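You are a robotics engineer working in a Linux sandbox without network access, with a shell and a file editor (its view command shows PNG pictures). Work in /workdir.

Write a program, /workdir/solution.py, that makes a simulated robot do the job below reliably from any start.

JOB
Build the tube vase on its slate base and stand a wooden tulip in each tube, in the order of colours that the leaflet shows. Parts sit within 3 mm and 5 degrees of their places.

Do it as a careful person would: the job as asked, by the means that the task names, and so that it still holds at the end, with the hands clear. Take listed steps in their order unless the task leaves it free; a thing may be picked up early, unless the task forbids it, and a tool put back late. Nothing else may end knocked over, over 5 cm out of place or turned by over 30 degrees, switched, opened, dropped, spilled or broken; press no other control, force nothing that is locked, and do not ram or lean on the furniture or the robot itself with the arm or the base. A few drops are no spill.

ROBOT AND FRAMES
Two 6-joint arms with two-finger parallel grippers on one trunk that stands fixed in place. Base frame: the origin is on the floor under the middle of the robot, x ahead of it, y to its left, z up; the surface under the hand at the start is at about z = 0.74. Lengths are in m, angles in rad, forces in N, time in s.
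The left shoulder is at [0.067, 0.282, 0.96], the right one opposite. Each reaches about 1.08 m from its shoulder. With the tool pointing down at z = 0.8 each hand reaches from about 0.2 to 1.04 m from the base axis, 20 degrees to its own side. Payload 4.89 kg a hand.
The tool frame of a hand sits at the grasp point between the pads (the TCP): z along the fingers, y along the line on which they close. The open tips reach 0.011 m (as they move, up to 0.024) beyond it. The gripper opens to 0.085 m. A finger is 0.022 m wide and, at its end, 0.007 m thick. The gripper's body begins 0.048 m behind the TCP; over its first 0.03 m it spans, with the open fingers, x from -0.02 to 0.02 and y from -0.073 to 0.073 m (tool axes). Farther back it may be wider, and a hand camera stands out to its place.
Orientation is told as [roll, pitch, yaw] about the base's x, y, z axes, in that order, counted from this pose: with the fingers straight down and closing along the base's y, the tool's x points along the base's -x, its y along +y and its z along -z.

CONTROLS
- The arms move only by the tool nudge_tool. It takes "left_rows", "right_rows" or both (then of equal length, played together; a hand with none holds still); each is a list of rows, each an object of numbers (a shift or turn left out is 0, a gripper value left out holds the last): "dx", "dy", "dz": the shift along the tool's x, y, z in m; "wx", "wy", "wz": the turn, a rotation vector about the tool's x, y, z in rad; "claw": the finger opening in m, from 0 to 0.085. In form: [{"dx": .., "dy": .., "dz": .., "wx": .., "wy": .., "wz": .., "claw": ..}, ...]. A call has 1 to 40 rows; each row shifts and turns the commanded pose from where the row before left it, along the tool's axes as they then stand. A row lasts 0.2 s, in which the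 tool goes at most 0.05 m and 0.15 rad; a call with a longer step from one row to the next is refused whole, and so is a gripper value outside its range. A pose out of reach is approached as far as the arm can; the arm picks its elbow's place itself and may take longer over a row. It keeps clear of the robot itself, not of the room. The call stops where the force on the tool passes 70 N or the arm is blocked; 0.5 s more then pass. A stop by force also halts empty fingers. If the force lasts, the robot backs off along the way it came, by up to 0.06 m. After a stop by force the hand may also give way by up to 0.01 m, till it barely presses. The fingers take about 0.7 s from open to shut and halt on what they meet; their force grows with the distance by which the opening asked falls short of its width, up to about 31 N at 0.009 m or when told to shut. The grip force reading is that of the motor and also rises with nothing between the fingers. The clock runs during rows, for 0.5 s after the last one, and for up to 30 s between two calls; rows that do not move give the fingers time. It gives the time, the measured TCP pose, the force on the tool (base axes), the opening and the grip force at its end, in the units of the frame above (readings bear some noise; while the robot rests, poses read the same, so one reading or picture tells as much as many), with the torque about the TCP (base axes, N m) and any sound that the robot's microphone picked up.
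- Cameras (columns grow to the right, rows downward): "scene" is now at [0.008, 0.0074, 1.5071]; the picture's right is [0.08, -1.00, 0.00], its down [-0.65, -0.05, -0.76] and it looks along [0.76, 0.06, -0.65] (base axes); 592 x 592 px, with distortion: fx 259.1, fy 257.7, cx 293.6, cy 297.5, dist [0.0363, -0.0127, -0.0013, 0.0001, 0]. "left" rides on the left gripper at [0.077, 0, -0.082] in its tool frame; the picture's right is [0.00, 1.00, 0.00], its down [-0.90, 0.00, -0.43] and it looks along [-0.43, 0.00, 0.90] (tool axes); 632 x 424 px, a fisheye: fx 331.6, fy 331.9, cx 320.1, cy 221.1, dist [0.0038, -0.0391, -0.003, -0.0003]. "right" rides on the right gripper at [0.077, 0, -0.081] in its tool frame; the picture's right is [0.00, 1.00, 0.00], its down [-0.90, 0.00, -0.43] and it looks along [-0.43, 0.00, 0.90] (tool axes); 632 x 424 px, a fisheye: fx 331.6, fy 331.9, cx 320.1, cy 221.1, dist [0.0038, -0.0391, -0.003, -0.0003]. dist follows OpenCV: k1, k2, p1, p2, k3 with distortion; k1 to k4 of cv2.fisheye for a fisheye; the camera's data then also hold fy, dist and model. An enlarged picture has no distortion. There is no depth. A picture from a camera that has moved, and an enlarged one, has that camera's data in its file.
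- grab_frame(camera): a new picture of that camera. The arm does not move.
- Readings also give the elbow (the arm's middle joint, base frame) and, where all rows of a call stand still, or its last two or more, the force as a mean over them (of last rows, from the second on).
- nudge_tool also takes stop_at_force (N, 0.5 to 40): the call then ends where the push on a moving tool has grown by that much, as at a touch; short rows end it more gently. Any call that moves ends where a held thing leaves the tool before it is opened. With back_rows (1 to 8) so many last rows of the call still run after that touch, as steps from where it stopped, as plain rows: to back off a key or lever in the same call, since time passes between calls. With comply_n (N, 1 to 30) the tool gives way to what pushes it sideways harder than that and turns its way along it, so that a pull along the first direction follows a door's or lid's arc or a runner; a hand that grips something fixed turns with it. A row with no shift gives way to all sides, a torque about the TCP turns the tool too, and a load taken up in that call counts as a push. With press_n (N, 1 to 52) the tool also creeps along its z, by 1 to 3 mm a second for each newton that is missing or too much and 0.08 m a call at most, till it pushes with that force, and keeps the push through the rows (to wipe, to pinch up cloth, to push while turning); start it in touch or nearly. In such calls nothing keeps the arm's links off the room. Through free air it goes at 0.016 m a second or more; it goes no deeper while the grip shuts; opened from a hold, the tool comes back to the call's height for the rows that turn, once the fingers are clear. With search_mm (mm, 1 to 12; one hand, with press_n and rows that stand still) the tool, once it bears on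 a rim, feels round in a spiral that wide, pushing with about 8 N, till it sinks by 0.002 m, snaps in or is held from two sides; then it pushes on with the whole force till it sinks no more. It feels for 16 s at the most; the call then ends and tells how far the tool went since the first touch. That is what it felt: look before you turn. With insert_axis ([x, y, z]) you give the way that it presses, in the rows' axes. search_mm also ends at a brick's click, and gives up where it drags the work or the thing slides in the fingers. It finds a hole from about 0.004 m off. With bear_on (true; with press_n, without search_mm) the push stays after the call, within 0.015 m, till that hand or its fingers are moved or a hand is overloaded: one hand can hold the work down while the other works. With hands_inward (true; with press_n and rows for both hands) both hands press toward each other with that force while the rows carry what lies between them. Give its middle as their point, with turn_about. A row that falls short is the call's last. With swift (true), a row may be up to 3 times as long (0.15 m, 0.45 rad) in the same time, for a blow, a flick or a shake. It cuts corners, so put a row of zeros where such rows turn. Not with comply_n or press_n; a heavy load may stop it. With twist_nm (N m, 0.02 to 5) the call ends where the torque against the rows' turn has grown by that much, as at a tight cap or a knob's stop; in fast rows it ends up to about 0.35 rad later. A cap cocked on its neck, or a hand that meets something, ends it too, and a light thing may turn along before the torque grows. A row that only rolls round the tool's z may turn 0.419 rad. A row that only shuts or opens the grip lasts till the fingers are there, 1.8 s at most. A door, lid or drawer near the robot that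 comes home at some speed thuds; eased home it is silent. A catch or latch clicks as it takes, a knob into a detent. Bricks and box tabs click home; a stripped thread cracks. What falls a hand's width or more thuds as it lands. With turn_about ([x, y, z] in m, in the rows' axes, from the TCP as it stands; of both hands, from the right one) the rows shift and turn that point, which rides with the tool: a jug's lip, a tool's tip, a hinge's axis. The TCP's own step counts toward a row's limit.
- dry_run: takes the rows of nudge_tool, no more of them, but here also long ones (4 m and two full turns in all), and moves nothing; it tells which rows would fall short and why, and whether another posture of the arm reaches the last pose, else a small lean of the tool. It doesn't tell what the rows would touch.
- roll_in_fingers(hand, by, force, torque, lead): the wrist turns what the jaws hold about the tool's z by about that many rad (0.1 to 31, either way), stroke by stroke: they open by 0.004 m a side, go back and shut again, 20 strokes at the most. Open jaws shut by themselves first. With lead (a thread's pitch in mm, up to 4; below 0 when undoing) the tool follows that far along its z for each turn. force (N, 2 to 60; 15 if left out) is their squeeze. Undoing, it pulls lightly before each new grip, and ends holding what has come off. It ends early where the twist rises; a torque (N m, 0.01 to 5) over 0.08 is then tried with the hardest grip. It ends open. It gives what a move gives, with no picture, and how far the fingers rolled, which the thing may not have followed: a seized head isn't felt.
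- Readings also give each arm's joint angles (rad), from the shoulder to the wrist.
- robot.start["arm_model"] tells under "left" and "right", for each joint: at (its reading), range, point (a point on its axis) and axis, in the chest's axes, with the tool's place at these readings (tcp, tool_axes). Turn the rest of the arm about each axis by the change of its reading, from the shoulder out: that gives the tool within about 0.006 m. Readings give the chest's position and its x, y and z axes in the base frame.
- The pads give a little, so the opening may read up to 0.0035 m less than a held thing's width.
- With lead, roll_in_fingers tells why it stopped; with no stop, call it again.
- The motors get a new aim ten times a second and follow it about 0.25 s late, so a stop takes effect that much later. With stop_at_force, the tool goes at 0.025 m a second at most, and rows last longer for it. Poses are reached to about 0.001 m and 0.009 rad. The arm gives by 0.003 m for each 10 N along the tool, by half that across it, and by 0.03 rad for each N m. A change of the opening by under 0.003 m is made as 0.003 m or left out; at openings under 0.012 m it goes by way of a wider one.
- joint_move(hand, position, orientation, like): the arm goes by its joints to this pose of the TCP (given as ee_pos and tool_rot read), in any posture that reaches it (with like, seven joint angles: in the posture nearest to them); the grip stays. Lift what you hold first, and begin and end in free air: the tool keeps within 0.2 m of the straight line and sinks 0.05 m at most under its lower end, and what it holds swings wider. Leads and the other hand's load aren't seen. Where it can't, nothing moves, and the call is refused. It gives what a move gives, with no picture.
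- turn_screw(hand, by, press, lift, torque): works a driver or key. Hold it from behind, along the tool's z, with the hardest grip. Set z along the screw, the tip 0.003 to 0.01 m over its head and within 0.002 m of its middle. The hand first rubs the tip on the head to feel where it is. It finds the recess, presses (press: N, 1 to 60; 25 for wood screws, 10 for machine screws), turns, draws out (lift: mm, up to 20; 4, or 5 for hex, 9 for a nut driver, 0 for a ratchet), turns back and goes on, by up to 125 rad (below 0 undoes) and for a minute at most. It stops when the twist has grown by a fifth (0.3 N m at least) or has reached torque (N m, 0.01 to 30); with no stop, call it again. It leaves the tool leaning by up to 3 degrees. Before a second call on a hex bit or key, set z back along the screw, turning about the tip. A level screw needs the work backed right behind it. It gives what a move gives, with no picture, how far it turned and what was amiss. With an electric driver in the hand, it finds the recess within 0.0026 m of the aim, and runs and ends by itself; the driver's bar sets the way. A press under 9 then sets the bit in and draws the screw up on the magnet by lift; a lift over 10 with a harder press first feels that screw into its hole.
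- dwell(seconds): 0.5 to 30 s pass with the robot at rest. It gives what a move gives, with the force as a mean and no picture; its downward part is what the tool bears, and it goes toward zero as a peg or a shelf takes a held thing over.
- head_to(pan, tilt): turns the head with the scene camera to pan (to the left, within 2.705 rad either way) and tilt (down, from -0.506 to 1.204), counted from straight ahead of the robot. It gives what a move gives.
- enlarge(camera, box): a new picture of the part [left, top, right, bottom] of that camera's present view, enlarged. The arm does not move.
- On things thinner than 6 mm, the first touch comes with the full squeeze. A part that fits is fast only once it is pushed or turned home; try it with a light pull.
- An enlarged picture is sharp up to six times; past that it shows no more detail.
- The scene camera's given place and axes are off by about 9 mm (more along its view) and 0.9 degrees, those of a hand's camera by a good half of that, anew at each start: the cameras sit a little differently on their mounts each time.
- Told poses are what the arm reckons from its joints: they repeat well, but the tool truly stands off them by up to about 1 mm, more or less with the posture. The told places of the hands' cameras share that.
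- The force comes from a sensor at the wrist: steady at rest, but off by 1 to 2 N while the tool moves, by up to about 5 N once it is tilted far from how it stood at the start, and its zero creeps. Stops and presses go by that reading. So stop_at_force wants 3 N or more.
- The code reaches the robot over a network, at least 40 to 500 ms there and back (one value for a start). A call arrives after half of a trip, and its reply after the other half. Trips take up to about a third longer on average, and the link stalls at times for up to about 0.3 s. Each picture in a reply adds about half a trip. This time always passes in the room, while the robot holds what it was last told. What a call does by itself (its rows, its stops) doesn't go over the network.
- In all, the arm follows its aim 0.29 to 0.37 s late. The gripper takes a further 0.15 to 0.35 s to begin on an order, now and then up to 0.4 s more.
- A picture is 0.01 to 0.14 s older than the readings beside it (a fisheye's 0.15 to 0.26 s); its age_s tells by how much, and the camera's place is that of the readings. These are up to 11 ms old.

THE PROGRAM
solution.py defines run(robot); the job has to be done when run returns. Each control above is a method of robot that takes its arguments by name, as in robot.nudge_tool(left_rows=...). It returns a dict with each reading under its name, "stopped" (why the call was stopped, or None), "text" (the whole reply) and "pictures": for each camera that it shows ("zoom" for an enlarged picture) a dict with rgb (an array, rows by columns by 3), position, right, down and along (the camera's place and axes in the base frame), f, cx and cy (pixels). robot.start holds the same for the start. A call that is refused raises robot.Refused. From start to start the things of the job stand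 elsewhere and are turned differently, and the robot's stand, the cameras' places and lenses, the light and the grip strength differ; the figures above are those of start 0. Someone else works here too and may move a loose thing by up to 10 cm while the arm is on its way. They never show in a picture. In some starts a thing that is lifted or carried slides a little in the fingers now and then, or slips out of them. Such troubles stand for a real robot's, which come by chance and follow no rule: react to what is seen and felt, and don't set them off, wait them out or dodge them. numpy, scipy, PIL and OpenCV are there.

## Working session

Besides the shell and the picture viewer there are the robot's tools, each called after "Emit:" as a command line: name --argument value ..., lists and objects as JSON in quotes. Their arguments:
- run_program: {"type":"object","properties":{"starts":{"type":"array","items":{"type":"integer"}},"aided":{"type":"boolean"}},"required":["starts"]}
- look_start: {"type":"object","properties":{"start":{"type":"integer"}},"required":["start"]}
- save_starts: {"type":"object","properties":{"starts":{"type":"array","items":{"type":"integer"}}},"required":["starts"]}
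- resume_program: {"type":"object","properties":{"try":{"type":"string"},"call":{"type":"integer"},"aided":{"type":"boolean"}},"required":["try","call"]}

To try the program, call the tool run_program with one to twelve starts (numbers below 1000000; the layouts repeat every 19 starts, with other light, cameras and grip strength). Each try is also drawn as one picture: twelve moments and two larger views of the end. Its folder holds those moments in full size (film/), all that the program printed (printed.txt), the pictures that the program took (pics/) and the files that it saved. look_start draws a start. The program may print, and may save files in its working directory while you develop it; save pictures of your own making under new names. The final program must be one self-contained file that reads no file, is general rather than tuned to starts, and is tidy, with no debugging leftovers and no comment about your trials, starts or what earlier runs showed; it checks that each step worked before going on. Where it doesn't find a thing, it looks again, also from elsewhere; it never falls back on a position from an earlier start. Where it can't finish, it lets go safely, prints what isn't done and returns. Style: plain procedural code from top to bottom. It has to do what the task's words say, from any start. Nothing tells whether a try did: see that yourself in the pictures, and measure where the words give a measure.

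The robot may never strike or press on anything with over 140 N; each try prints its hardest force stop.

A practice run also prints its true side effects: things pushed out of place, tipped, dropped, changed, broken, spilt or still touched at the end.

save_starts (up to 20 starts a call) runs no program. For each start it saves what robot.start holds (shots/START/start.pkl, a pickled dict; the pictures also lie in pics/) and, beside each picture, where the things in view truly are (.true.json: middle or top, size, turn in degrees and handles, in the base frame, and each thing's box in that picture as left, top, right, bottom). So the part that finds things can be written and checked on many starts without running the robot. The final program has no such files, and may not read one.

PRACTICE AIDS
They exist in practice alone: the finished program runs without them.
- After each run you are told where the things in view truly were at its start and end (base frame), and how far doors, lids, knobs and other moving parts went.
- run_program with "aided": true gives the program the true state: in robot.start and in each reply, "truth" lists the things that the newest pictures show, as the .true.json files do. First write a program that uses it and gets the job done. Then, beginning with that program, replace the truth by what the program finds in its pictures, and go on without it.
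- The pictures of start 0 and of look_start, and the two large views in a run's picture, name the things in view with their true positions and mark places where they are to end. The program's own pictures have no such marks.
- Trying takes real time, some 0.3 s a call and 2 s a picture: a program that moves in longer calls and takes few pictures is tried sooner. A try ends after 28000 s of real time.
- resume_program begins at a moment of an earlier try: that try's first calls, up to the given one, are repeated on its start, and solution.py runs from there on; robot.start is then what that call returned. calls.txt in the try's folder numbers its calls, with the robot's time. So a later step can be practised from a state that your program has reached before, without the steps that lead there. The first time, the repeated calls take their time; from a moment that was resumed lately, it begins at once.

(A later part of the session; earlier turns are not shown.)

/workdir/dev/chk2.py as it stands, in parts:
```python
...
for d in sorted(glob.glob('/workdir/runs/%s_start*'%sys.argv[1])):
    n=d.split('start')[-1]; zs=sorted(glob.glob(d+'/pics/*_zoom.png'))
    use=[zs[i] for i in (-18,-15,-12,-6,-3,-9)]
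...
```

View /workdir/v/a.png

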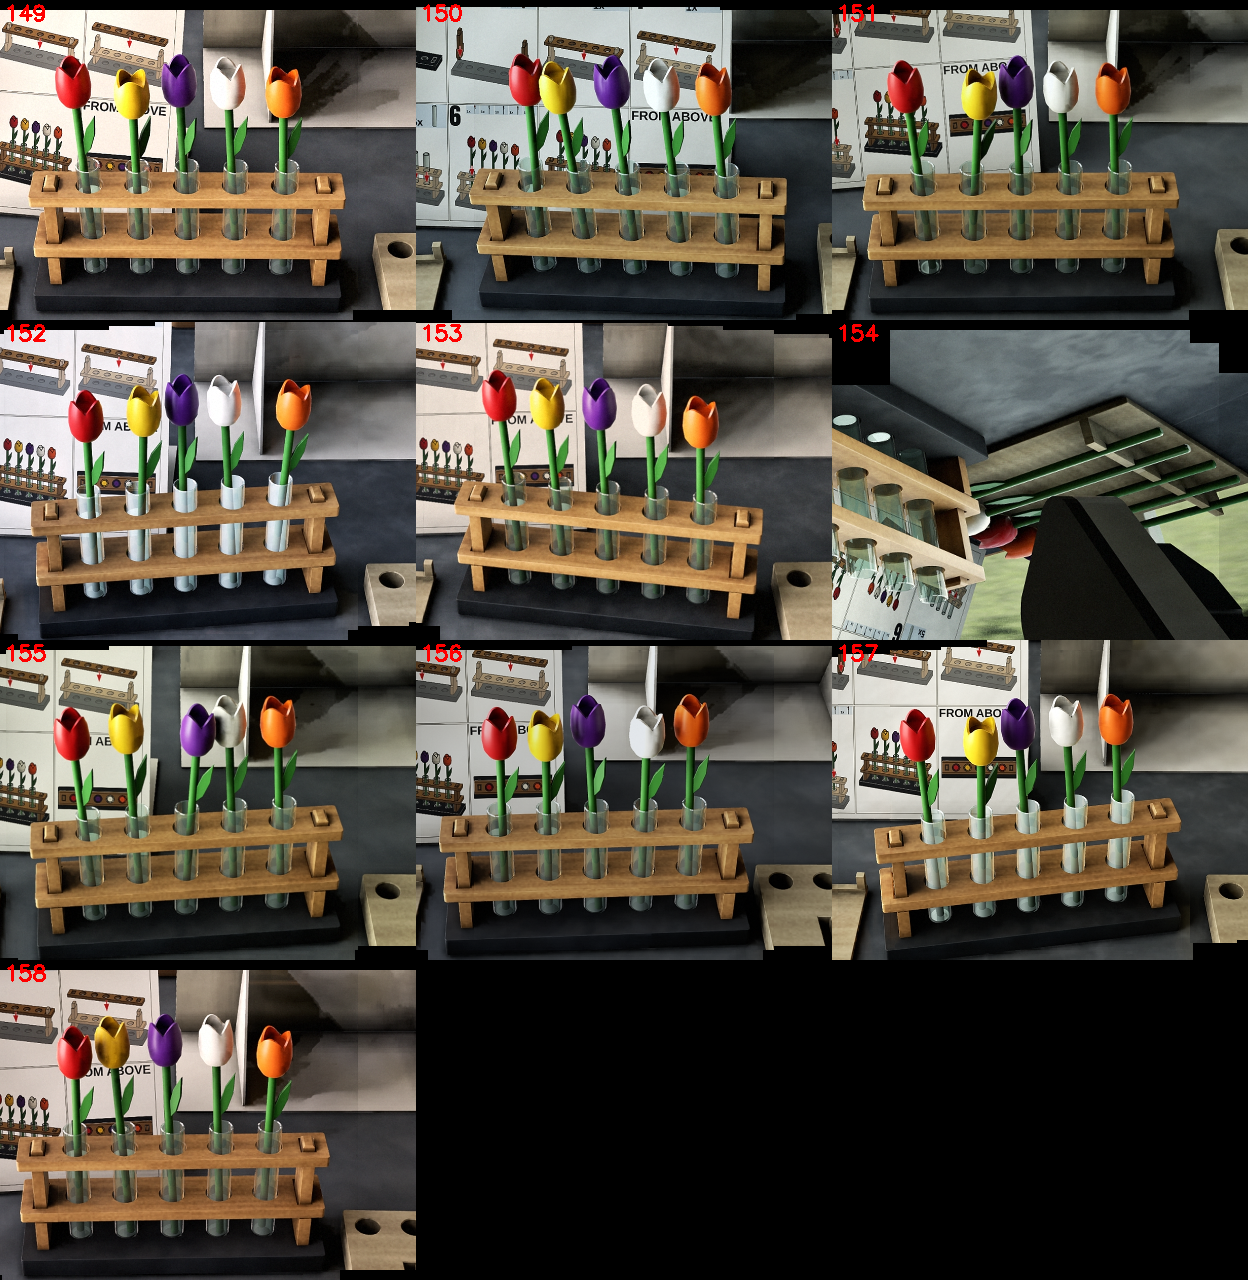

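```bash
cd /workdir; cat src/57_seek.py src/58_stock.py
```

```text
# ---------------------------------------------------------------------------------------------
# Seeking a part that has been moved or has fallen
# ---------------------------------------------------------------------------------------------

SLENDER = ("upright", "tube", "tulip")      # the parts that are long along their own z


# What pictures show at the least of a thing that is really there: the agreement of the edges at its low end,
# along its middle and at its high end, and its tint. Any one set will do; glare can take a tube's tint away.
EVIDENCE = {"slate": [(0.07, 0.07, 0.07)], "vase": [(0.05, 0.04, 0.05), (None, 0.15, 0.15), (0.15, 0.15, None)],
            "upright": [(0.06, 0.13, 0.03)], "wide rail": [(0.12, 0.12, 0.12)], "narrow rail": [(0.12, 0.12, 0.12)],
            "tube": [(0.02, 0.025, 0.02, 0.14), (0.05, 0.1, 0.1, None)],
            "tulip": [(-0.1, 0.06, 0.04, 0.16), (-0.1, 0.02, 0.15, 0.6)]}


def long_axis(kind):
    return 2 if kind in SLENDER else 1


def tints_of(picture, kind, pose, cover):
    """How green a tube, or a tulip's stem, looks in this pose, at as many places as are in view."""
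    if kind == "tulip":
        return list(stem_tints(picture, pose, pose[None], cover, 0.003)[0])
    score, share = glassiness(picture, pose[None], [])
    return [score[0] / max(share[0], 0.1)] * int(20 * share[0])


def is_there(pictures, kind, pose, cover):
    """True if the pictures show a thing in this pose. Its ends count for themselves, as the rest looks the same if it shifts."""
    ends, found = corners_of(kind, np.eye(4))[:, long_axis(kind)], [[], [], [], []]
    for picture in pictures:
        points, directions = visible_edges(picture, kind, pose, cover)
        if len(points) >= 10:
            sections = np.digitize((apply(inverse(pose), points)[:, long_axis(kind)] - ends.min()) / np.ptp(ends), (0.18, 0.8))
            for section, value in zip(sections, agreement(picture, points, directions, np.eye(4)[None], 0.001)[0]):
                found[section].append(value)
        if kind in ("tube", "tulip"):
            found[3] += tints_of(picture, kind, pose, cover)
    margins = [[np.mean(values) - least for values, least in zip(found, needs) if least is not None and len(values) >= 15]
               for needs in EVIDENCE[kind]]
    log('   there', kind, max(min(m, default=-1) for m in margins), [round(np.mean(v), 2) if v else 0 for v in found], [len(v) for v in found])
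    return any(min(some, default=0) > 0 for some in margins)


def middle_of(kind, pose):
    corners = corners_of(kind, np.eye(4))
    return apply(pose, (corners.min(axis=0) + corners.max(axis=0)) / 2)


def rests_of(kind, every=None):
    """The ways in which a part can rest on a level top, with its middle over the origin: all that look
    different, or else one for every so many degrees."""
    standing, fallen = np.eye(4), turn(x=np.pi / 2)
    ways = {"upright": ((standing, 180, 8), (fallen, 360, 5)), "tube": ((standing, 1, 1), (fallen, 180, 5)),
            "tulip": ((turn(x=1.515), 360, 3),)}.get(kind, ((standing, 180, 2.5),))
    return [turn(z=np.radians(yaw - 90)) @ shift(*-middle_of(kind, axes)[:2], -corners_of(kind, axes)[:, 2].min()) @ axes
            for axes, span, step in ways for yaw in (np.arange(0, 360, every) if every else np.arange(0, span, step))]


def unexplained(picture):
    """A copy of the picture in which the edges of the known things do not count."""
    weight = np.ones(picture["image"].shape[:2], np.float32)
    for name in state["things"]:
        if pose_of(name) is not None and name != "rest":
            points, _ = visible_edges(picture, kind_of(name), pose_of(name), all_but(name))
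            distances = np.linalg.norm(points - camera_pose(picture)[:3, 3], axis=1)
            for pixel, distance in zip(to_pixels(picture, points), distances):
                cv2.circle(weight, np.round(pixel).astype(int), int(np.ceil(0.0022 * picture["f"] / distance)), 0, -1)
    return {**{key: value for key, value in picture.items() if isinstance(key, str)}, "weight": weight}


def resemblance(picture, kind, guess, poses, tolerance, cover=()):
    """The likeness of the edges, and for a tube also that of its tint."""
    scores = likeness(picture, kind, guess, poses, tolerance, cover)
    if kind == "tube":
        scores += 0.25 * glassiness(picture, poses, [pose_of(name) for name in TUBES if pose_of(name) is not None])[0]
    return scores


def best_of(kind, scored, count):
    """The best few of these (score, pose) pairs that are not nearly the same."""
    kept = []
    for _, pose in sorted(scored, key=lambda pair: -pair[0]):
        if all(np.linalg.norm(middle_of(kind, pose) - middle_of(kind, other)) > 0.015 or abs(pose[:3, 2] @ other[:3, 2]) < 0.95 for other in kept):
            kept.append(pose)
    return kept[:count]


def leads_in(picture, kind, place, radius):
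    """The likeliest resting poses of a part round a place, going by this picture alone."""
    scored, bare = [], {**picture, "cover": []}
    for rest in rests_of(kind):
        guess = shift(*place) @ rest
        poses = poses_round(kind, guess, shift(*place), (radius, radius, 0, 0, 0, 0), 0.003)
        scores = resemblance(bare, kind, guess, poses, 0.003)
        scored.append((scores.max(), poses[scores.argmax()]))
    return best_of(kind, scored, 3)


def fit_freely(pictures, kind, pose):
    """Fits a pose that may be a little off in any way. Gives how like the part it looks, and the pose."""
    cover, pivot = all_but(), pose @ shift(*middle_of(kind, np.eye(4)))
    spin = 0.0 if "profile" in SHAPES[kind] else 1.0
    ranges = (0.003, 0.003, 0.005, 0.04, 0.04, 0.2 * spin) if kind in SLENDER else (0.003, 0.005, 0.003, 0.02, 0.1, 0.02)
    pose = search(pictures, kind, pose, pivot, ranges, 0.0015, cover)
    pose, _, _ = refine(pictures, kind, pose, pivot, np.array([0.005, 0.005, 0.005, 0.05, 0.05, 0.1 * spin]), cover)
    return np.mean([resemblance(picture, kind, pose, pose[None], 0.001, cover)[0] for picture in pictures]), pose


def follow_lead(pictures, eye, kind, lead):
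    """Settles a lead by all pictures: the part may lie higher, and lean, in ways that look the same from that eye."""
    ray = unit(eye - middle_of(kind, lead))
    lead, across = shift(*0.02 * ray) @ lead, unit(np.cross(ray, lead[:3, long_axis(kind)]))
    pivot = shift(*middle_of(kind, lead))
    pivot[:3, :3] = np.c_[np.cross(across, ray), across, ray]
    ranges = (0.011, 0.005, 0.045, 0.0 if "profile" in SHAPES[kind] else 0.2, 0.6 if kind in SLENDER else 0.25, 0.05)
    return fit_freely(pictures, kind, search(pictures, kind, lead, pivot, ranges, 0.003, all_but()))


def follow_drop(pictures, kind, last):
    """Looks for a part that has come nearly straight down from where it was last."""
    drop = max(0.0, corners_of(kind, last)[:, 2].min() - state["table"])
    guess = shift(z=-drop / 2) @ last
    ranges = (0.01, 0.01, drop / 2 + 0.005, 0.15, 0.15, 0.0)
    return fit_freely(pictures, kind, search(pictures, kind, guess, shift(*middle_of(kind, guess)), ranges, 0.003, all_but()))


def free_hand_for(place):
    """The empty hand whose shoulder is nearer to a place."""
    return min(HANDS, key=lambda hand: (state["held"][hand] is not None, np.linalg.norm(state["shoulder"][hand] - place)))


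def turned_over(kind, pose):
    middle = middle_of(kind, np.eye(4))
    return pose @ shift(*middle) @ turn(x=np.pi) @ shift(*-middle)


def examine(kind, pose, last):
    """Looks at a supposed part from near by and from several sides. Gives its pose, or None if it is not there."""
    middle, hand = middle_of(kind, pose), free_hand_for(pose[:3, 3])
    pictures = close_ups(kind, pose, ("scene", OTHER[hand]), 0.025)
    for lean in (0.1, 0.55):
        view(hand, middle, 0.28, -SIDE[hand] * np.pi / 2, lean)
        pictures += close_ups(kind, pose, [hand], 0.025)
    park(hand)
    score, pose = fit_freely([unexplained(picture) for picture in pictures], kind, pose)
    if kind == "tube" and pose[2, 2] < 0.7:
        ends = [fit_freely(pictures[2:], kind, end) for end in (pose, turned_over(kind, pose))]
        log('ends', [(end[0], apart(end[1], last)) for end in ends])
        pose = max(ends, key=lambda end: end[0] - 0.2 * apart(end[1], last))[1]
    pose, _, _ = refine(pictures, kind, pose, pose, np.array([0.001, 0.001, 0.001, 0.005, 0.005, 0.005]), all_but())
    log('examined', kind, middle_of(kind, pose), pose[:3, 2], score, truth_error(kind, pose))
    return pose if score > 0.1 and is_there(pictures, kind, pose, all_but()) else None


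def seek(kind, last):
    """The pose of a lost part, sought round where it was last and then farther off. None if it is nowhere."""
    for ahead, aside in ((0, 0), (0, 0), (-1, 0), (1, 0), (0, -1), (0, 1), (-1, -1), (-1, 1), (1, -1), (1, 1)):
        x, y, _ = middle_of(kind, last) + (0.2 * ahead, 0.26 * aside, 0)
        place = np.array([np.clip(x, 0.6, 1.0), np.clip(y, -0.55, 0.42), state["table"] + 0.01])
        hand, region = free_hand_for(place), patch(place, 0.2, 0.2, 0.1)
        pictures = [photograph(camera, region) for camera in ("scene", OTHER[hand])]
        view(hand, place, 0.42, lean=0.2)
        pictures = [unexplained(picture) for picture in (*pictures, photograph(hand, region))]
        park(hand)
        scored = [follow_drop(pictures, kind, last)]
        scored += [follow_lead(pictures, camera_pose(picture)[:3, 3], kind, lead)
                   for picture in pictures for lead in leads_in(picture, kind, place, 0.16)]
        log('leads', kind, [(round(score, 2), truth_error(kind, pose)) for score, pose in sorted(scored, key=lambda pair: -pair[0])])
        for pose in best_of(kind, [pair for pair in scored if pair[0] > 0.12], 2):
            pose = examine(kind, pose, last)
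            if pose is not None:
                return pose
    return None
# ---------------------------------------------------------------------------------------------
# Taking stock
# ---------------------------------------------------------------------------------------------

UPRIGHTS = ("first upright", "second upright")
TUBES = tuple(f"tube {number}" for number in range(1, 6))
TULIPS = tuple(f"tulip {number}" for number in range(1, 6))


def set_slate(pose):
    """Notes where the slate is, and with it all that has been built on it."""
    note("slate", "slate", pose)
    for name, place in state["places"].items():
        note(name, kind_of(name), pose @ place)
    built = [(kind_of(name), place) for name, place in state["places"].items() if kind_of(name) not in ("tube", "tulip")]
    built.append(("slate", np.eye(4)))
    SHAPES["vase"] = {
        "edges": np.vstack([np.c_[apply(place, SHAPES[kind]["edges"][:, :3]), SHAPES[kind]["edges"][:, 3:] @ place[:3, :3].T]
                            for kind, place in built]),
        "boxes": np.vstack([SHAPES[kind]["boxes"] + np.r_[place[:3, 3], 0, 0, 0, 0] for kind, place in built])}


def set_backdrop():
    """Keeps the arms out of the space behind the farthest part, where other things stand and overhang."""
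    tubes = [corners_of("tube", pose_of(name))[:, 0].max() for name in TUBES if pose_of(name) is not None]
    state["far bound"] = max(state["far bound"], pose_of("slate")[0, 3] + 0.13, *tubes)
    state["backdrop"] = [(shift(state["far bound"] + room + 0.2, -0.3, state["table"] + height), np.array([0.2, 0.8, half]), 0)
                         for room, height, half in ((0.028, 0.12, 0.12), (0.0, 0.285, 0.045))]


def level_frame(pose, height):
    """A level frame at this height along a part's z, with its x along the part if that lies."""
    lies = abs(pose[2, 2]) < 0.5
    return shift(*apply(pose, (0, 0, height))) @ turn(z=np.arctan2(pose[1, 2], pose[0, 2]) if lies else yaw_of(pose))


def spot(cameras, name, reach):
    """Looks at a thing from where these cameras are. True if it is within `reach` of where it was thought to be."""
    kind, guess = "vase" if name == "slate" else kind_of(name), pose_of(name)
    cover = all_but(name, *state["places"]) if kind == "vase" else all_but(name)
    pictures = close_ups(kind, guess, cameras, reach + 0.005)
    pivot = level_frame(guess, 0.1 if kind == "tulip" else 0.0)
    turning = 0.0 if kind == "tube" and guess[2, 2] > 0.7 else 1.0
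    pose = search(pictures, kind, guess, pivot, (reach, reach, 0, 0, 0, turning * 4 * reach), 0.001, cover)
    pose, _, _ = refine(pictures, kind, pose, pivot, np.array([0.005, 0.005, 0.0001, 0.0002, 0.0002, 0.05 * turning]), cover)
    log('spot', name, twist_of(inverse(pivot) @ pose @ inverse(guess) @ pivot) * 1000, truth_error(kind, pose))
    if not (is_there(pictures, kind, pose, cover) or kind == "vase" and is_there(pictures, name, pose, all_but(name))):
        return False
    if kind == "vase":
        set_slate(pose)
    else:
        note(name, kind, pose)
    return True


def find_again(name):
    """Seeks a thing whose place is not known, with the hands high enough to pass over it."""
    kind = "vase" if name == "slate" else kind_of(name)
    state["keep over"] = 0.28 if kind == "vase" else 0.16
    pose = seek(kind, state["last seen"][name])
    state["keep over"] = 0.0
    if pose is None:
        raise Impasse(f"the {name} cannot be found")
    if kind == "vase":
        set_slate(shift(*pose[:2, 3], state["table"]) @ turn(z=(yaw_of(pose) + np.pi / 2) % np.pi - np.pi / 2))
    else:
        note(name, kind, pose)
    if kind == "tulip":
        state["colours"][name] = flower_colour(close_ups(kind, pose, ("scene", "left")), pose)


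def find_lost():
    for name in state["things"]:
        if pose_of(name) is None:
            find_again(name)


def check_vase():
    """Looks whether the vase still stands where it did, and finds it again if not."""
    if pose_of("slate") is not None and not spot(CAMERAS, "slate", 0.004):
        lose("slate", "slate", pose_of("slate"))
        for name in state["places"]:
            note(name, kind_of(name), None)
    if pose_of("slate") is None:
        find_again("slate")


def take_stock():
    """Looks whether each loose thing still is where it was, and finds those again that are not."""
    for name in ("wide rail", "narrow rail", *UPRIGHTS, *TUBES, *TULIPS):
        if name not in state["places"] and pose_of(name) is not None and not spot(CAMERAS, name, 0.004):
            lose(name, kind_of(name), pose_of(name))
    find_lost()
    set_backdrop()


def calibrate_cameras():
    """Gives True if the pictures of each hand's camera agree with each other once it is calibrated."""
    slate, block = pose_of("slate")[:3, 3], pose_of("block")[:3, 3]
    pictures = [photograph("scene", patch(slate - (0.1, 0, 0), 0.2, 0.2, 0.03)),
                photograph("scene", patch((slate + block) / 2, 0.2, 0.33, 0.03))]
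    for hand in HANDS:
        pictures += calibration_views(hand)
        park(hand)
        pictures.append(photograph(hand, np.vstack([corners_of(name, pose_of(name), 0.02) for name in FLAT])))
    for rough in (True, False, False):
        sightings = [sighting for picture in pictures for sighting in sightings_in(picture, rough)]
        agreed = calibrate(sightings)
    log('calibration', len(agreed), agreed.sum(), state["table"], [twist_of(state["correction"][h]) for h in HANDS])
    cameras = [sighting[0]["camera"] for good, sighting in zip(agreed, sightings) if good]
    return all(cameras.count(hand) >= 6 for hand in HANDS)


def survey_uprights():
    for name, (x, y) in zip(UPRIGHTS, BLOCK_SLOTS):
        guess = pose_of("block") @ shift(x, y, BLOCK_HEIGHT)
        lose(name, "upright", guess)
        note(name, "upright", find_upright(close_ups("upright", guess, ("scene", "right")), name, guess, 0.006))


def survey_tubes():
    """Finds the tubes from the lookouts, and any that are missing with the right hand at other places."""
    middle, poses = pose_of("block")[:3, 3] + (0.02, 0.1, 0), []
    region = patch(middle, 0.28, 0.3, TUBE_LENGTH)
    for heading in (None, 0.0, 1.2, -0.6):
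        if heading is not None:
            view("right", middle, 0.5, heading, 0.8, heading)
        poses += find_tubes([photograph(camera, region) for camera in CAMERAS], middle, 0.38, 5 - len(poses), poses)
        if len(poses) == 5:
            break
    park("right")
    for name, pose in itertools.zip_longest(TUBES, poses):
        lose(name, "tube", shift(*middle))
        note(name, "tube", pose)


def survey_tulips():
    """Finds the tulips and the rest on which they lie, if need be with the left hand right over them."""
    middle = pose_of("slate")[:3, 3] + (-0.08, 0.32, 0.029)
    for distance in (None, 0.4):
        if distance is not None:
            view("left", middle, distance)
        pictures = [photograph(camera, patch(middle, 0.21, 0.21, 0.02)) for camera in ("scene", "left")]
        poses = find_tulips(pictures, middle, 0.27, middle[2])[:5]
        if len(poses) == 5:
            break
    park("left")
    if len(poses) < 3:
        raise Impasse("the tulips cannot be found")
    middle = np.mean([middle_of("tulip", pose) for pose in poses], axis=0)
    heading = np.median([np.arctan2(pose[1, 2], pose[0, 2]) for pose in poses])
    note("rest", "rest", shift(*middle[:2], state["table"]) @ turn(z=heading))
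    state["left bound"] = max(state["left bound"], middle[1] + 0.26)
    for name, pose in itertools.zip_longest(TULIPS, poses):
        lose(name, "tulip", poses[0])
        if pose is not None:
            note(name, "tulip", pose)
            state["colours"][name] = flower_colour(pictures, pose)


def read_leaflet():
    """Finds the leaflet and reads the order of the colours, by the scene camera and else by a hand's."""
    foot = pose_of("slate")[:3, 3] + (0.13, 0.2, 0)
    for camera in CAMERAS:
        if camera != "scene":
            view(camera, foot + (0.06, 0, 0.12), 0.5, lean=0.9)
        leaflet = find_leaflet(photograph(camera, patch(foot + (0.06, 0, 0), 0.1, 0.3, 0.28)), foot)
        state["wanted"] = None if leaflet is None else read_strip(camera, leaflet)
        if camera != "scene":
            park(camera)
        if state["wanted"] is not None:
            return note("leaflet", "leaflet", leaflet)
    raise Impasse("the order of the colours cannot be read from the leaflet")


def survey():
    for hand in HANDS:
        park(hand)
    turn_head(0.0, 0.65)
    for _ in range(3):
        state["things"].clear()
        find_flat_parts()
        if calibrate_cameras():
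            break
    else:
        raise Impasse("the cameras' pictures do not agree with each other")
    set_slate(pose_of("slate"))
    state["near bound"] = min(corners_of(name, pose_of(name))[:, 0].min() for name in FLAT)
    read_leaflet()
    survey_uprights()
    survey_tubes()
    survey_tulips()
    find_lost()
    set_backdrop()
    state["keep over"] = 0.0
```

```bash
cd /workdir; python - <<'E'
import cv2,numpy as np,glob,json
d='runs/042_start154/pics/'
use=[389,390,391,392,433,435,436,438,440]
fs=sorted(glob.glob(d+'*_zoom.png'))
print([f.split('/')[-1] for f in fs if 385<int(f.split('/')[-1].split('_')[0])<445])
tiles=[]
for n in [389,390,391,392,412,413,414,430,431,433,435,436,438,440]:
    for k in (n,):
        f=d+'%03d_zoom.png'%k
        im=cv2.imread(f)
        if im is None: continue
        s=min(400/im.shape[1],400/im.shape[0]); im=cv2.resize(im,None,fx=s,fy=s,interpolation=cv2.INTER_AREA)
        t=np.zeros((400,400,3),np.uint8); t[:im.shape[0],:im.shape[1]]=im
        cv2.putText(t,str(k),(4,20),0,0.7,(0,0,255),2); tiles.append(t)
while len(tiles)%4: tiles.append(np.zeros_like(tiles[0]))
cv2.imwrite('v/a.png',np.vstack([np.hstack(tiles[i:i+4]) for i in range(0,len(tiles),4)]))
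E
```

```text
['386_zoom.png', '387_zoom.png', '390_zoom.png', '395_zoom.png', '404_zoom.png', '405_zoom.png', '406_zoom.png', '409_zoom.png', '410_zoom.png', '412_zoom.png', '413_zoom.png', '414_zoom.png', '415_zoom.png', '423_zoom.png', '424_zoom.png', '427_zoom.png', '428_zoom.png', '429_zoom.png', '433_zoom.png', '434_zoom.png', '435_zoom.png', '436_zoom.png', '442_zoom.png', '443_zoom.png', '444_zoom.png'][ WARN:0@0.014] global loadsave.cpp:275 findDecoder imread_('runs/042_start154/pics/389_zoom.png'): can't open/read file: check file path/integrity
[ WARN:0@0.029] global loadsave.cpp:275 findDecoder imread_('runs/042_start154/pics/391_zoom.png'): can't open/read file: check file path/integrity
[ WARN:0@0.029] global loadsave.cpp:275 findDecoder imread_('runs/042_start154/pics/392_zoom.png'): can't open/read file: check file path/integrity
[ WARN:0@0.065] global loadsave.cpp:275 findDecoder imread_('runs/042_start154/pics/430_zoom.png'): can't open/read file: check file path/integrity
[ WARN:0@0.065] global loadsave.cpp:275 findDecoder imread_('runs/042_start154/pics/431_zoom.png'): can't open/read file: check file path/integrity
[ WARN:0@0.108] global loadsave.cpp:275 findDecoder imread_('runs/042_start154/pics/438_zoom.png'): can't open/read file: check file path/integrity
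[ WARN:0@0.108] global loadsave.cpp:275 findDecoder imread_('runs/042_start154/pics/440_zoom.png'): can't open/read file: check file path/integrity
```

View /workdir/v/a.png

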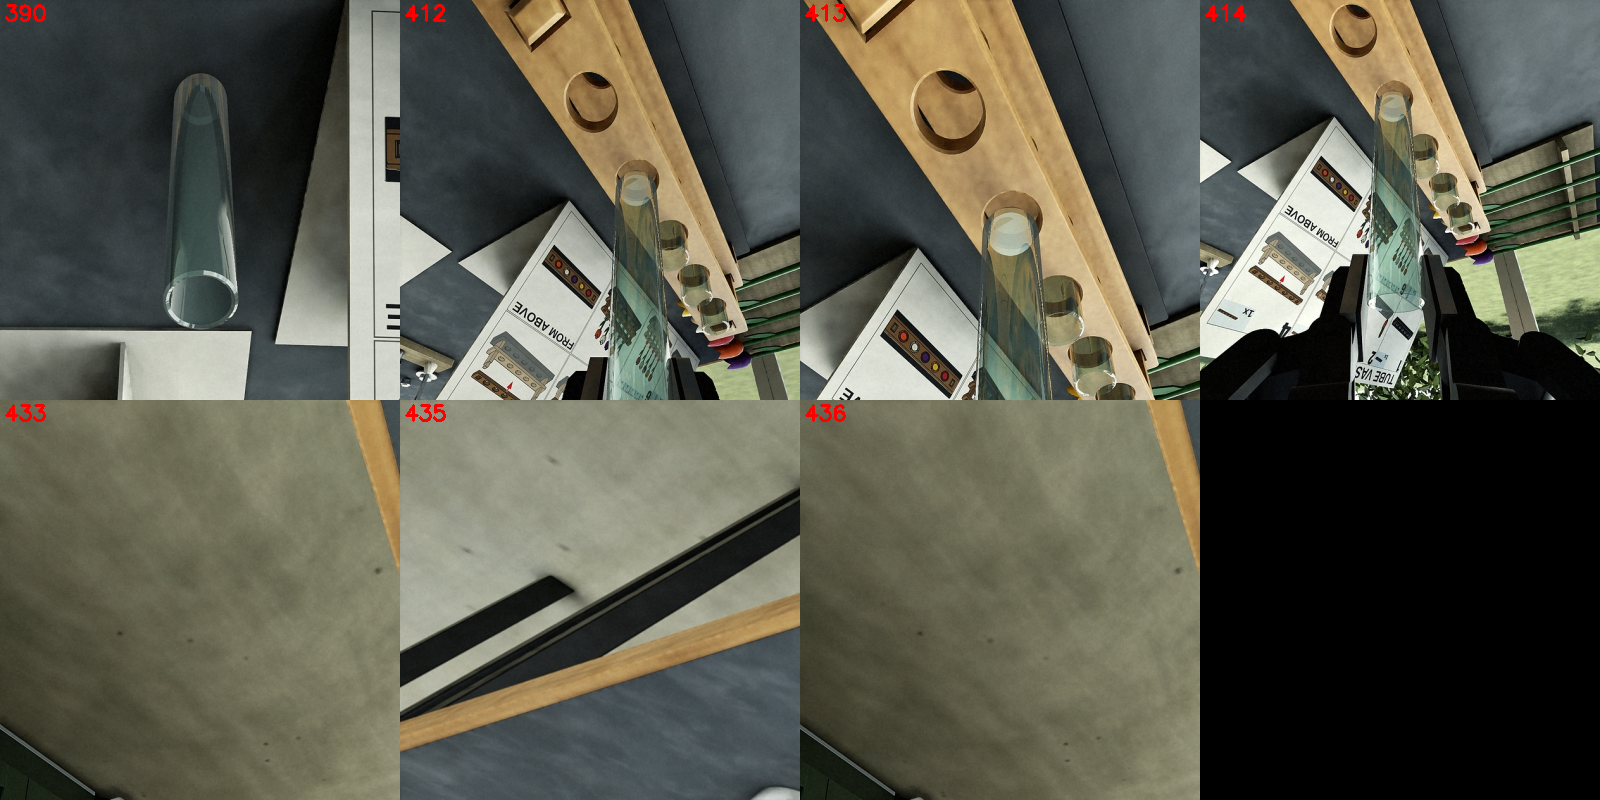

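```bash
cd /workdir; cat src/55_finders.py; cat dev/log.py dev/rec.py dev/resume.sh
```

```text
# ---------------------------------------------------------------------------------------------
# Finding the tubes, the uprights, the tulips and the order of the colours
# ---------------------------------------------------------------------------------------------

STANDING = np.array([0.01, 0.01, 0.0004, 0.002, 0.002, 0.1])
LYING = np.array([0.002, 0.01, 0.001, 0.0, 0.003, 0.1])


def patch(middle, depth, width, height):
    """The corners of a box that stands on `middle` and reaches this far ahead, aside and up."""
    return np.array([np.add(middle, (x, y, z)) for x in (-depth, depth) for y in (-width, width) for z in (0, height)])


def glassiness(picture, poses, known):
    """For tubes in these poses: how much greener they are than their ground, and how much of them is in view."""
    tint = np.log((picture["image"][..., 1] + 12) / (picture["image"][..., 0] + 12))
    free = np.ones_like(tint)
    for pose in known:
        outline = to_pixels(picture, apply(pose, SHAPES["tube"]["edges"][:, :3] * (1.15, 1.15, 1)))
        cv2.fillConvexPoly(free, cv2.convexHull(np.clip(outline, -9999, 9999).astype(np.int32)), 0)
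    axis = poses[:, None, :3, 3] + np.linspace(0.008, TUBE_LENGTH - 0.008, 10)[:, None] * poses[:, None, :3, 2]
    aside = np.cross(unit(axis - camera_pose(picture)[:3, 3]), poses[:, None, :3, 2])
    values = [sample(tint, to_pixels(picture, axis + offset * unit(aside))) for offset in (-0.018, -0.006, 0.006, 0.018)]
    contrast = np.minimum(values[1] - values[0], values[2] - values[3]) + 0.5 * (values[1] + values[2] - values[0] - values[3])
    pixels = to_pixels(picture, axis)
    seen = in_view(picture, pixels, 20) * sample(free, pixels) * np.minimum(1, (aside ** 2).sum(axis=2) / 0.35)
    return (np.clip(contrast / 0.2, -0.5, 1) * (np.abs(contrast) < 1) * seen).mean(axis=1), seen.mean(axis=1)


def close_ups(kind, pose, cameras, margin=0.015):
    return [photograph(camera, corners_of(kind, pose, margin)) for camera in cameras]


def find_tubes(pictures, middle, radius, count, known=()):
    """Up to `count` poses of tubes that stand on the table round a place, other than the known ones."""
    offsets = np.arange(-radius, radius, 0.004)
    feet = np.array([shift(middle[0] + x, middle[1] + y, state["table"]) for x in offsets for y in offsets])
    found, cover, cameras = [], all_but(), sorted({picture["camera"] for picture in pictures})
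    for _ in range(count + 4):
        scores, shares = np.sum([glassiness(picture, feet, [*known, *found]) for picture in pictures], axis=0)
        scores /= shares + 0.3
        guess, score = feet[scores.argmax()], scores.max()
        if score < 0.3 or len(found) == count:
            break
        closer = close_ups("tube", guess, cameras, 0.025)
        pose = search(closer, "tube", guess, guess, (0.016, 0.016, 0, 0, 0, 0), 0.001, cover)
        pose, share, _ = refine(closer, "tube", pose, pose, STANDING * (1, 1, 1, 1, 1, 0), cover)
        log('tube', pose[:2, 3], score, share)
        if share > 0.5 and all(apart(pose, other) > 0.024 for other in [*known, *found]):
            found.append(shift(*pose[:2, 3], state["table"]))
        feet = feet[(scores > min(0.1, np.median(scores))) & (np.linalg.norm(feet[:, :3, 3] - guess[:3, 3], axis=1) > 0.02)]
    return found


def find_upright(pictures, name, guess, reach):
    """The pose of a standing upright near the guess, or None."""
    cover = all_but(name)
    pose = search(pictures, "upright", guess, guess, (reach, reach, 0, 0, 0, 0.1), 0.001, cover)
    pose, share, _ = refine(pictures, "upright", pose, pose, np.array([0.01, 0.01, 0.001, 0.01, 0.005, 0.05]), cover)
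    log('upright', pose[:3, 3], twist_of(pose)[3:], share)
    return pose if share > 0.6 else None


def hue_of(colour):
    """A colour as a point in the colour wheel, with the camera's flattening of bright tones undone."""
    hue, saturation, _ = cv2.cvtColor(np.float32([[colour / (262 - colour)]]), cv2.COLOR_RGB2HSV)[0, 0]
    return saturation * np.array([np.cos(np.radians(hue)), np.sin(np.radians(hue))])


def flower_colour(pictures, pose):
    """The colour of a tulip's head where it is darkest, because sunlight washes the colours out."""
    points = apply(pose, np.vstack([ring(0, 0, z, radius)[:, :3] for z in np.arange(0.214, 0.234, 0.002) for radius in (0.006, 0.0115)]))
    colours = np.vstack([sample(picture["image"], to_pixels(picture, points)) for picture in pictures])
    return np.median(colours[np.argsort(colours.sum(axis=1))[:len(colours) // 4]], axis=0)


def lying(foot, heading):
    """The pose of a round part that lies level, with its x upward."""
    return shift(*foot) @ turn(z=heading) @ turn(y=np.pi / 2) @ turn(z=np.pi)


def find_tulips(pictures, middle, radius, height):
    """The poses of the tulips that lie at this height round a place."""
    views = [top_view(picture, middle, height, radius, 0.002) for picture in pictures]
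    green, points = np.mean([greenness(image) * inside for image, inside, _ in views], axis=0).astype(np.float32), views[0][2]
    centre, tracks = (len(green) - 1) / 2, []
    for heading in np.arange(-90, 90, 1.5):
        to_image = cv2.getRotationMatrix2D((centre, centre), heading, 1)
        ridge = cv2.blur(cv2.warpAffine(green, to_image, green.shape, flags=cv2.INTER_LINEAR | cv2.WARP_INVERSE_MAP), (3, 80))
        ridge -= np.maximum(np.roll(ridge, 6, axis=1), np.roll(ridge, -6, axis=1))
        tracks.append(cv2.warpAffine(ridge, to_image, green.shape))
    headings, scores = np.radians(np.argmax(tracks, axis=0) * 1.5 - 90), np.max(tracks, axis=0)
    found = []
    while scores.max() > 0.4:
        at = np.unravel_index(scores.argmax(), scores.shape)
        way = np.array([np.cos(headings[at]), np.sin(headings[at]), 0])
        scores[(np.abs((points - points[at]) @ np.cross((0, 0, 1), way)) < 0.02) & (np.abs((points - points[at]) @ way) < 0.2)] = 0
        track = points[at] + np.arange(-0.2, 0.2, 0.001)[:, None] * way
        profile = sum(greenness(sample(picture["image"], to_pixels(picture, track))) for picture in pictures)
        pivot = shift(*track[np.convolve(profile, np.ones(200), "same").argmax()]) @ turn(z=headings[at])
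        fits = []
        for guess in (pivot @ lying((-0.1, 0, 0), 0), pivot @ lying((0.1, 0, 0), np.pi)):
            pose = search(pictures, "tulip", guess, pivot, (0.01, 0.005, 0, 0, 0, 0.05), 0.001)
            fits.append(refine(pictures, "tulip", pose, pivot, LYING, reaches=(0.0013, 0.001, 0.001)))
        matches = [sum(likeness(picture, "tulip", fit[0], fit[0][None], 0.001)[0] for picture in pictures) for fit in fits]
        pose, share, _ = fits[np.argmax(matches)]
        log('tulip', apply(pose, (0, 0, 0.1245)), pose[:3, 2], [fit[1] for fit in fits], matches)
        if share > 0.3 and is_there(pictures, "tulip", pose, ()):
            found.append(pose)
    return found


def find_leaflet(picture, middle):
    guess = shift(*middle)
    pose = search([picture], "leaflet", guess, guess, (0.1, 0.14, 0, 0, 0, 0.14), 0.003)
    slack = np.array([0.02, 0.02, 0.002, 0.005, 0.02, 0.1])
    pose, share, _ = refine([picture], "leaflet", pose, pose, slack, reaches=(0.006, 0.003, 0.002, 0.001))
    log('leaflet', pose[:3, 3], twist_of(pose)[3:], share)
    return pose if share > 0.25 else None


def read_strip(camera, leaflet):
    """The colours of the five flowers in the leaflet's view from above, from left to right. None if unclear."""
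    picture = photograph(camera, apply(leaflet, around(on_leaflet(*STRIP), 0.075)))
    pose, share, _ = refine([picture], "leaflet", leaflet, leaflet, np.array([0.005, 0.005, 0.005, 0.003, 0.003, 0.003]))
    colours = []
    for place in range(-2, 3):
        dot = [on_leaflet(STRIP[0] + place * DOT_PITCH + a, STRIP[1] + b) for a, b in ring(0, 0, 0, 0.002, 12)[:, :2]]
        colours.append(np.median(sample(picture["image"], to_pixels(picture, apply(pose, dot))), axis=0))
    log('strip', share, np.round(colours))
    return colours if share > 0.6 else None


def _fmt(v):
    if isinstance(v, str): return v
    if isinstance(v, (bool, np.bool_)) or v is None: return str(v)
    try:
        a = np.asarray(v, float)
    except Exception:
        return '(' + ' '.join(_fmt(x) for x in v) + ')' if isinstance(v, (tuple, list)) else str(v)
    if a.ndim == 0: return '%.4g' % a
    return '[' + ' '.join(_fmt(x) for x in np.round(a, 4)) + ']'
def log(*items):
    LOG.append('#%s ' % state.get('call', 0) + ' '.join(_fmt(v) for v in items))
    if ECHO: print(LOG[-1])
LOG = []; ECHO = False

_TN = {'slate': ('slate base', 0.012), 'upright': ('oak upright', 0.0505), 'wide rail': ('wide rail', 0.006), 'narrow rail': ('narrow rail', 0.006), 'tube': ('glass tube', 0.069), 'tulip': ('wooden tulip', 0.1245), 'vase': ('slate base', 0.012), 'block': ('none', 0)}
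def truth_error(kind, pose):
    n, h = _TN[kind]; c = apply(pose, (0, 0, h))
    ts = [t for t in state.get('truth') or [] if t['name'] == n]
    if not ts: return 'T?'
    t = min(ts, key=lambda t: np.linalg.norm(c - t['centre']))
    e = (c - t['centre']) * 1000
    return 'E(%.1f %.1f %.1f tilt %s)' % (*e, t['tilt'])

SNAP = None
def snapshot():
    import pickle
    keep = {k: v for k, v in state.items() if k not in ('robot', 'truth', 'readings')}
    keep['lens'] = {c: {**p, 'rgb': p['rgb'].shape} for c, p in state['lens'].items()}
    if not ECHO: pickle.dump(keep, open('snap_%d.pkl' % state.get('call', 0), 'wb'))
    log('snapshot')
def resumed(robot):
    if SNAP is None: return False
    import pickle, base64
    state.clear(); state.update(pickle.loads(base64.b64decode(SNAP)))
    state['lens'] = {c: {**p, 'rgb': np.zeros(p['rgb'], np.uint8)} for c, p in state['lens'].items()}
    state.setdefault('tried', []); state.setdefault('knocked', False); state.setdefault('near bound', 0.55)
    state['robot'] = robot; state['readings'] = robot.dwell(seconds=0.5)
    return True


# ---- development recorder ----
import pickle, time, traceback
_inner_run = run
class _Recorder:
    def __init__(self, robot):
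        self._r = robot; self.start = robot.start; self.Refused = robot.Refused
        self.log = [('start', None, self._slim(robot.start))]
    def _slim(self, r):
        r = dict(r)
        r['pictures'] = {k: {a: (cv2.imencode('.png', b, [16, 1])[1] if a == 'rgb' else b) for a, b in v.items()} for k, v in r.get('pictures', {}).items()}
        return r
    def __getattr__(self, name):
        def call(**kw):
            r = getattr(self._r, name)(**kw)
            self.log.append((name, kw, self._slim(r)))
            n = len(self.log) - 1
            if n > 1500: raise RuntimeError('too many calls')
            if r.get('truth'): state['truth'] = r['truth']
            extra = [l for l in r['text'].split('\n') if name in ('nudge_tool', 'dwell') and not l.startswith(('time_s', 'left_', 'right_', 'chest', 'head pan', 'stops so', 'left joints', 'right joints'))]
            extra = [l.replace('the force on the tool changed by as much as was asked; the commanded pose now lies on the row\'s line, as far along as the tool got', 'force') for l in extra]
            if extra: LOG.append('   #%d t=%.0f ' % (n, r.get('time_s', 0)) + ' | '.join(extra)[:400])
            state['call'] = n
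            return r
        return call
def run(robot):
    rec = _Recorder(robot)
    try:
        _inner_run(rec)
    except Exception:
        LOG.append(traceback.format_exc()); print('CRASH', traceback.format_exc().strip().split('\n')[-1])
    open('log.txt', 'w').write('\n'.join(LOG) + '\n')
    pickle.dump({k: state.get(k) for k in ('correction', 'things', 'table', 'mount', 'places', 'held', 'backdrop', 'left bound', 'keep over', 'colours', 'wanted')}, open('state.pkl', 'wb'))
    pickle.dump(rec.log, open('rec.pkl', 'wb'))
# usage: resume.sh RUN CALL [extra.py]
cd /workdir; sh dev/build.sh; [ -n "$3" ] && cat $3 >> solution.py
python - "$1" "$2" <<'P'
import sys,base64
open('/workdir/solution.py','a').write('\nSNAP = %r\n'%base64.b64encode(open(f'/workdir/runs/{sys.argv[1]}/snap_{sys.argv[2]}.pkl','rb').read()).decode())
P
```

```bash
cd /workdir; cat > dev/zs.py <<'E'
"""montage of a run's zoom pictures between two picture numbers"""
import cv2,numpy as np,glob,json,sys
d='/workdir/runs/%s/pics/'%sys.argv[1]; a,b=int(sys.argv[2]),int(sys.argv[3]); S=int(sys.argv[4]) if len(sys.argv)>4 else 260
fs=sorted((int(f.split('/')[-1].split('_')[0]),f) for f in glob.glob(d+'*_zoom.png'))
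tiles=[]
for n,f in fs:
    if a<=n<=b:
        im=cv2.imread(f); s=min(S/im.shape[1],S/im.shape[0]); im=cv2.resize(im,None,fx=s,fy=s,interpolation=cv2.INTER_AREA)
        t=np.zeros((S,S,3),np.uint8); t[:im.shape[0],:im.shape[1]]=im[:S,:S]
        cv2.putText(t,str(n),(4,20),0,0.6,(0,0,255),2); tiles.append(t)
k=1560//S
while len(tiles)%k: tiles.append(np.zeros_like(tiles[0]))
cv2.imwrite('/workdir/v/%s.png'%(sys.argv[5] if len(sys.argv)>5 else 'a'),np.vstack([np.hstack(tiles[i:i+k]) for i in range(0,len(tiles),k)]))
E
python dev/zs.py 042_start154 40 75 260 a; python dev/zs.py 042_start154 470 520 260 b
```

```text
(no output)
```

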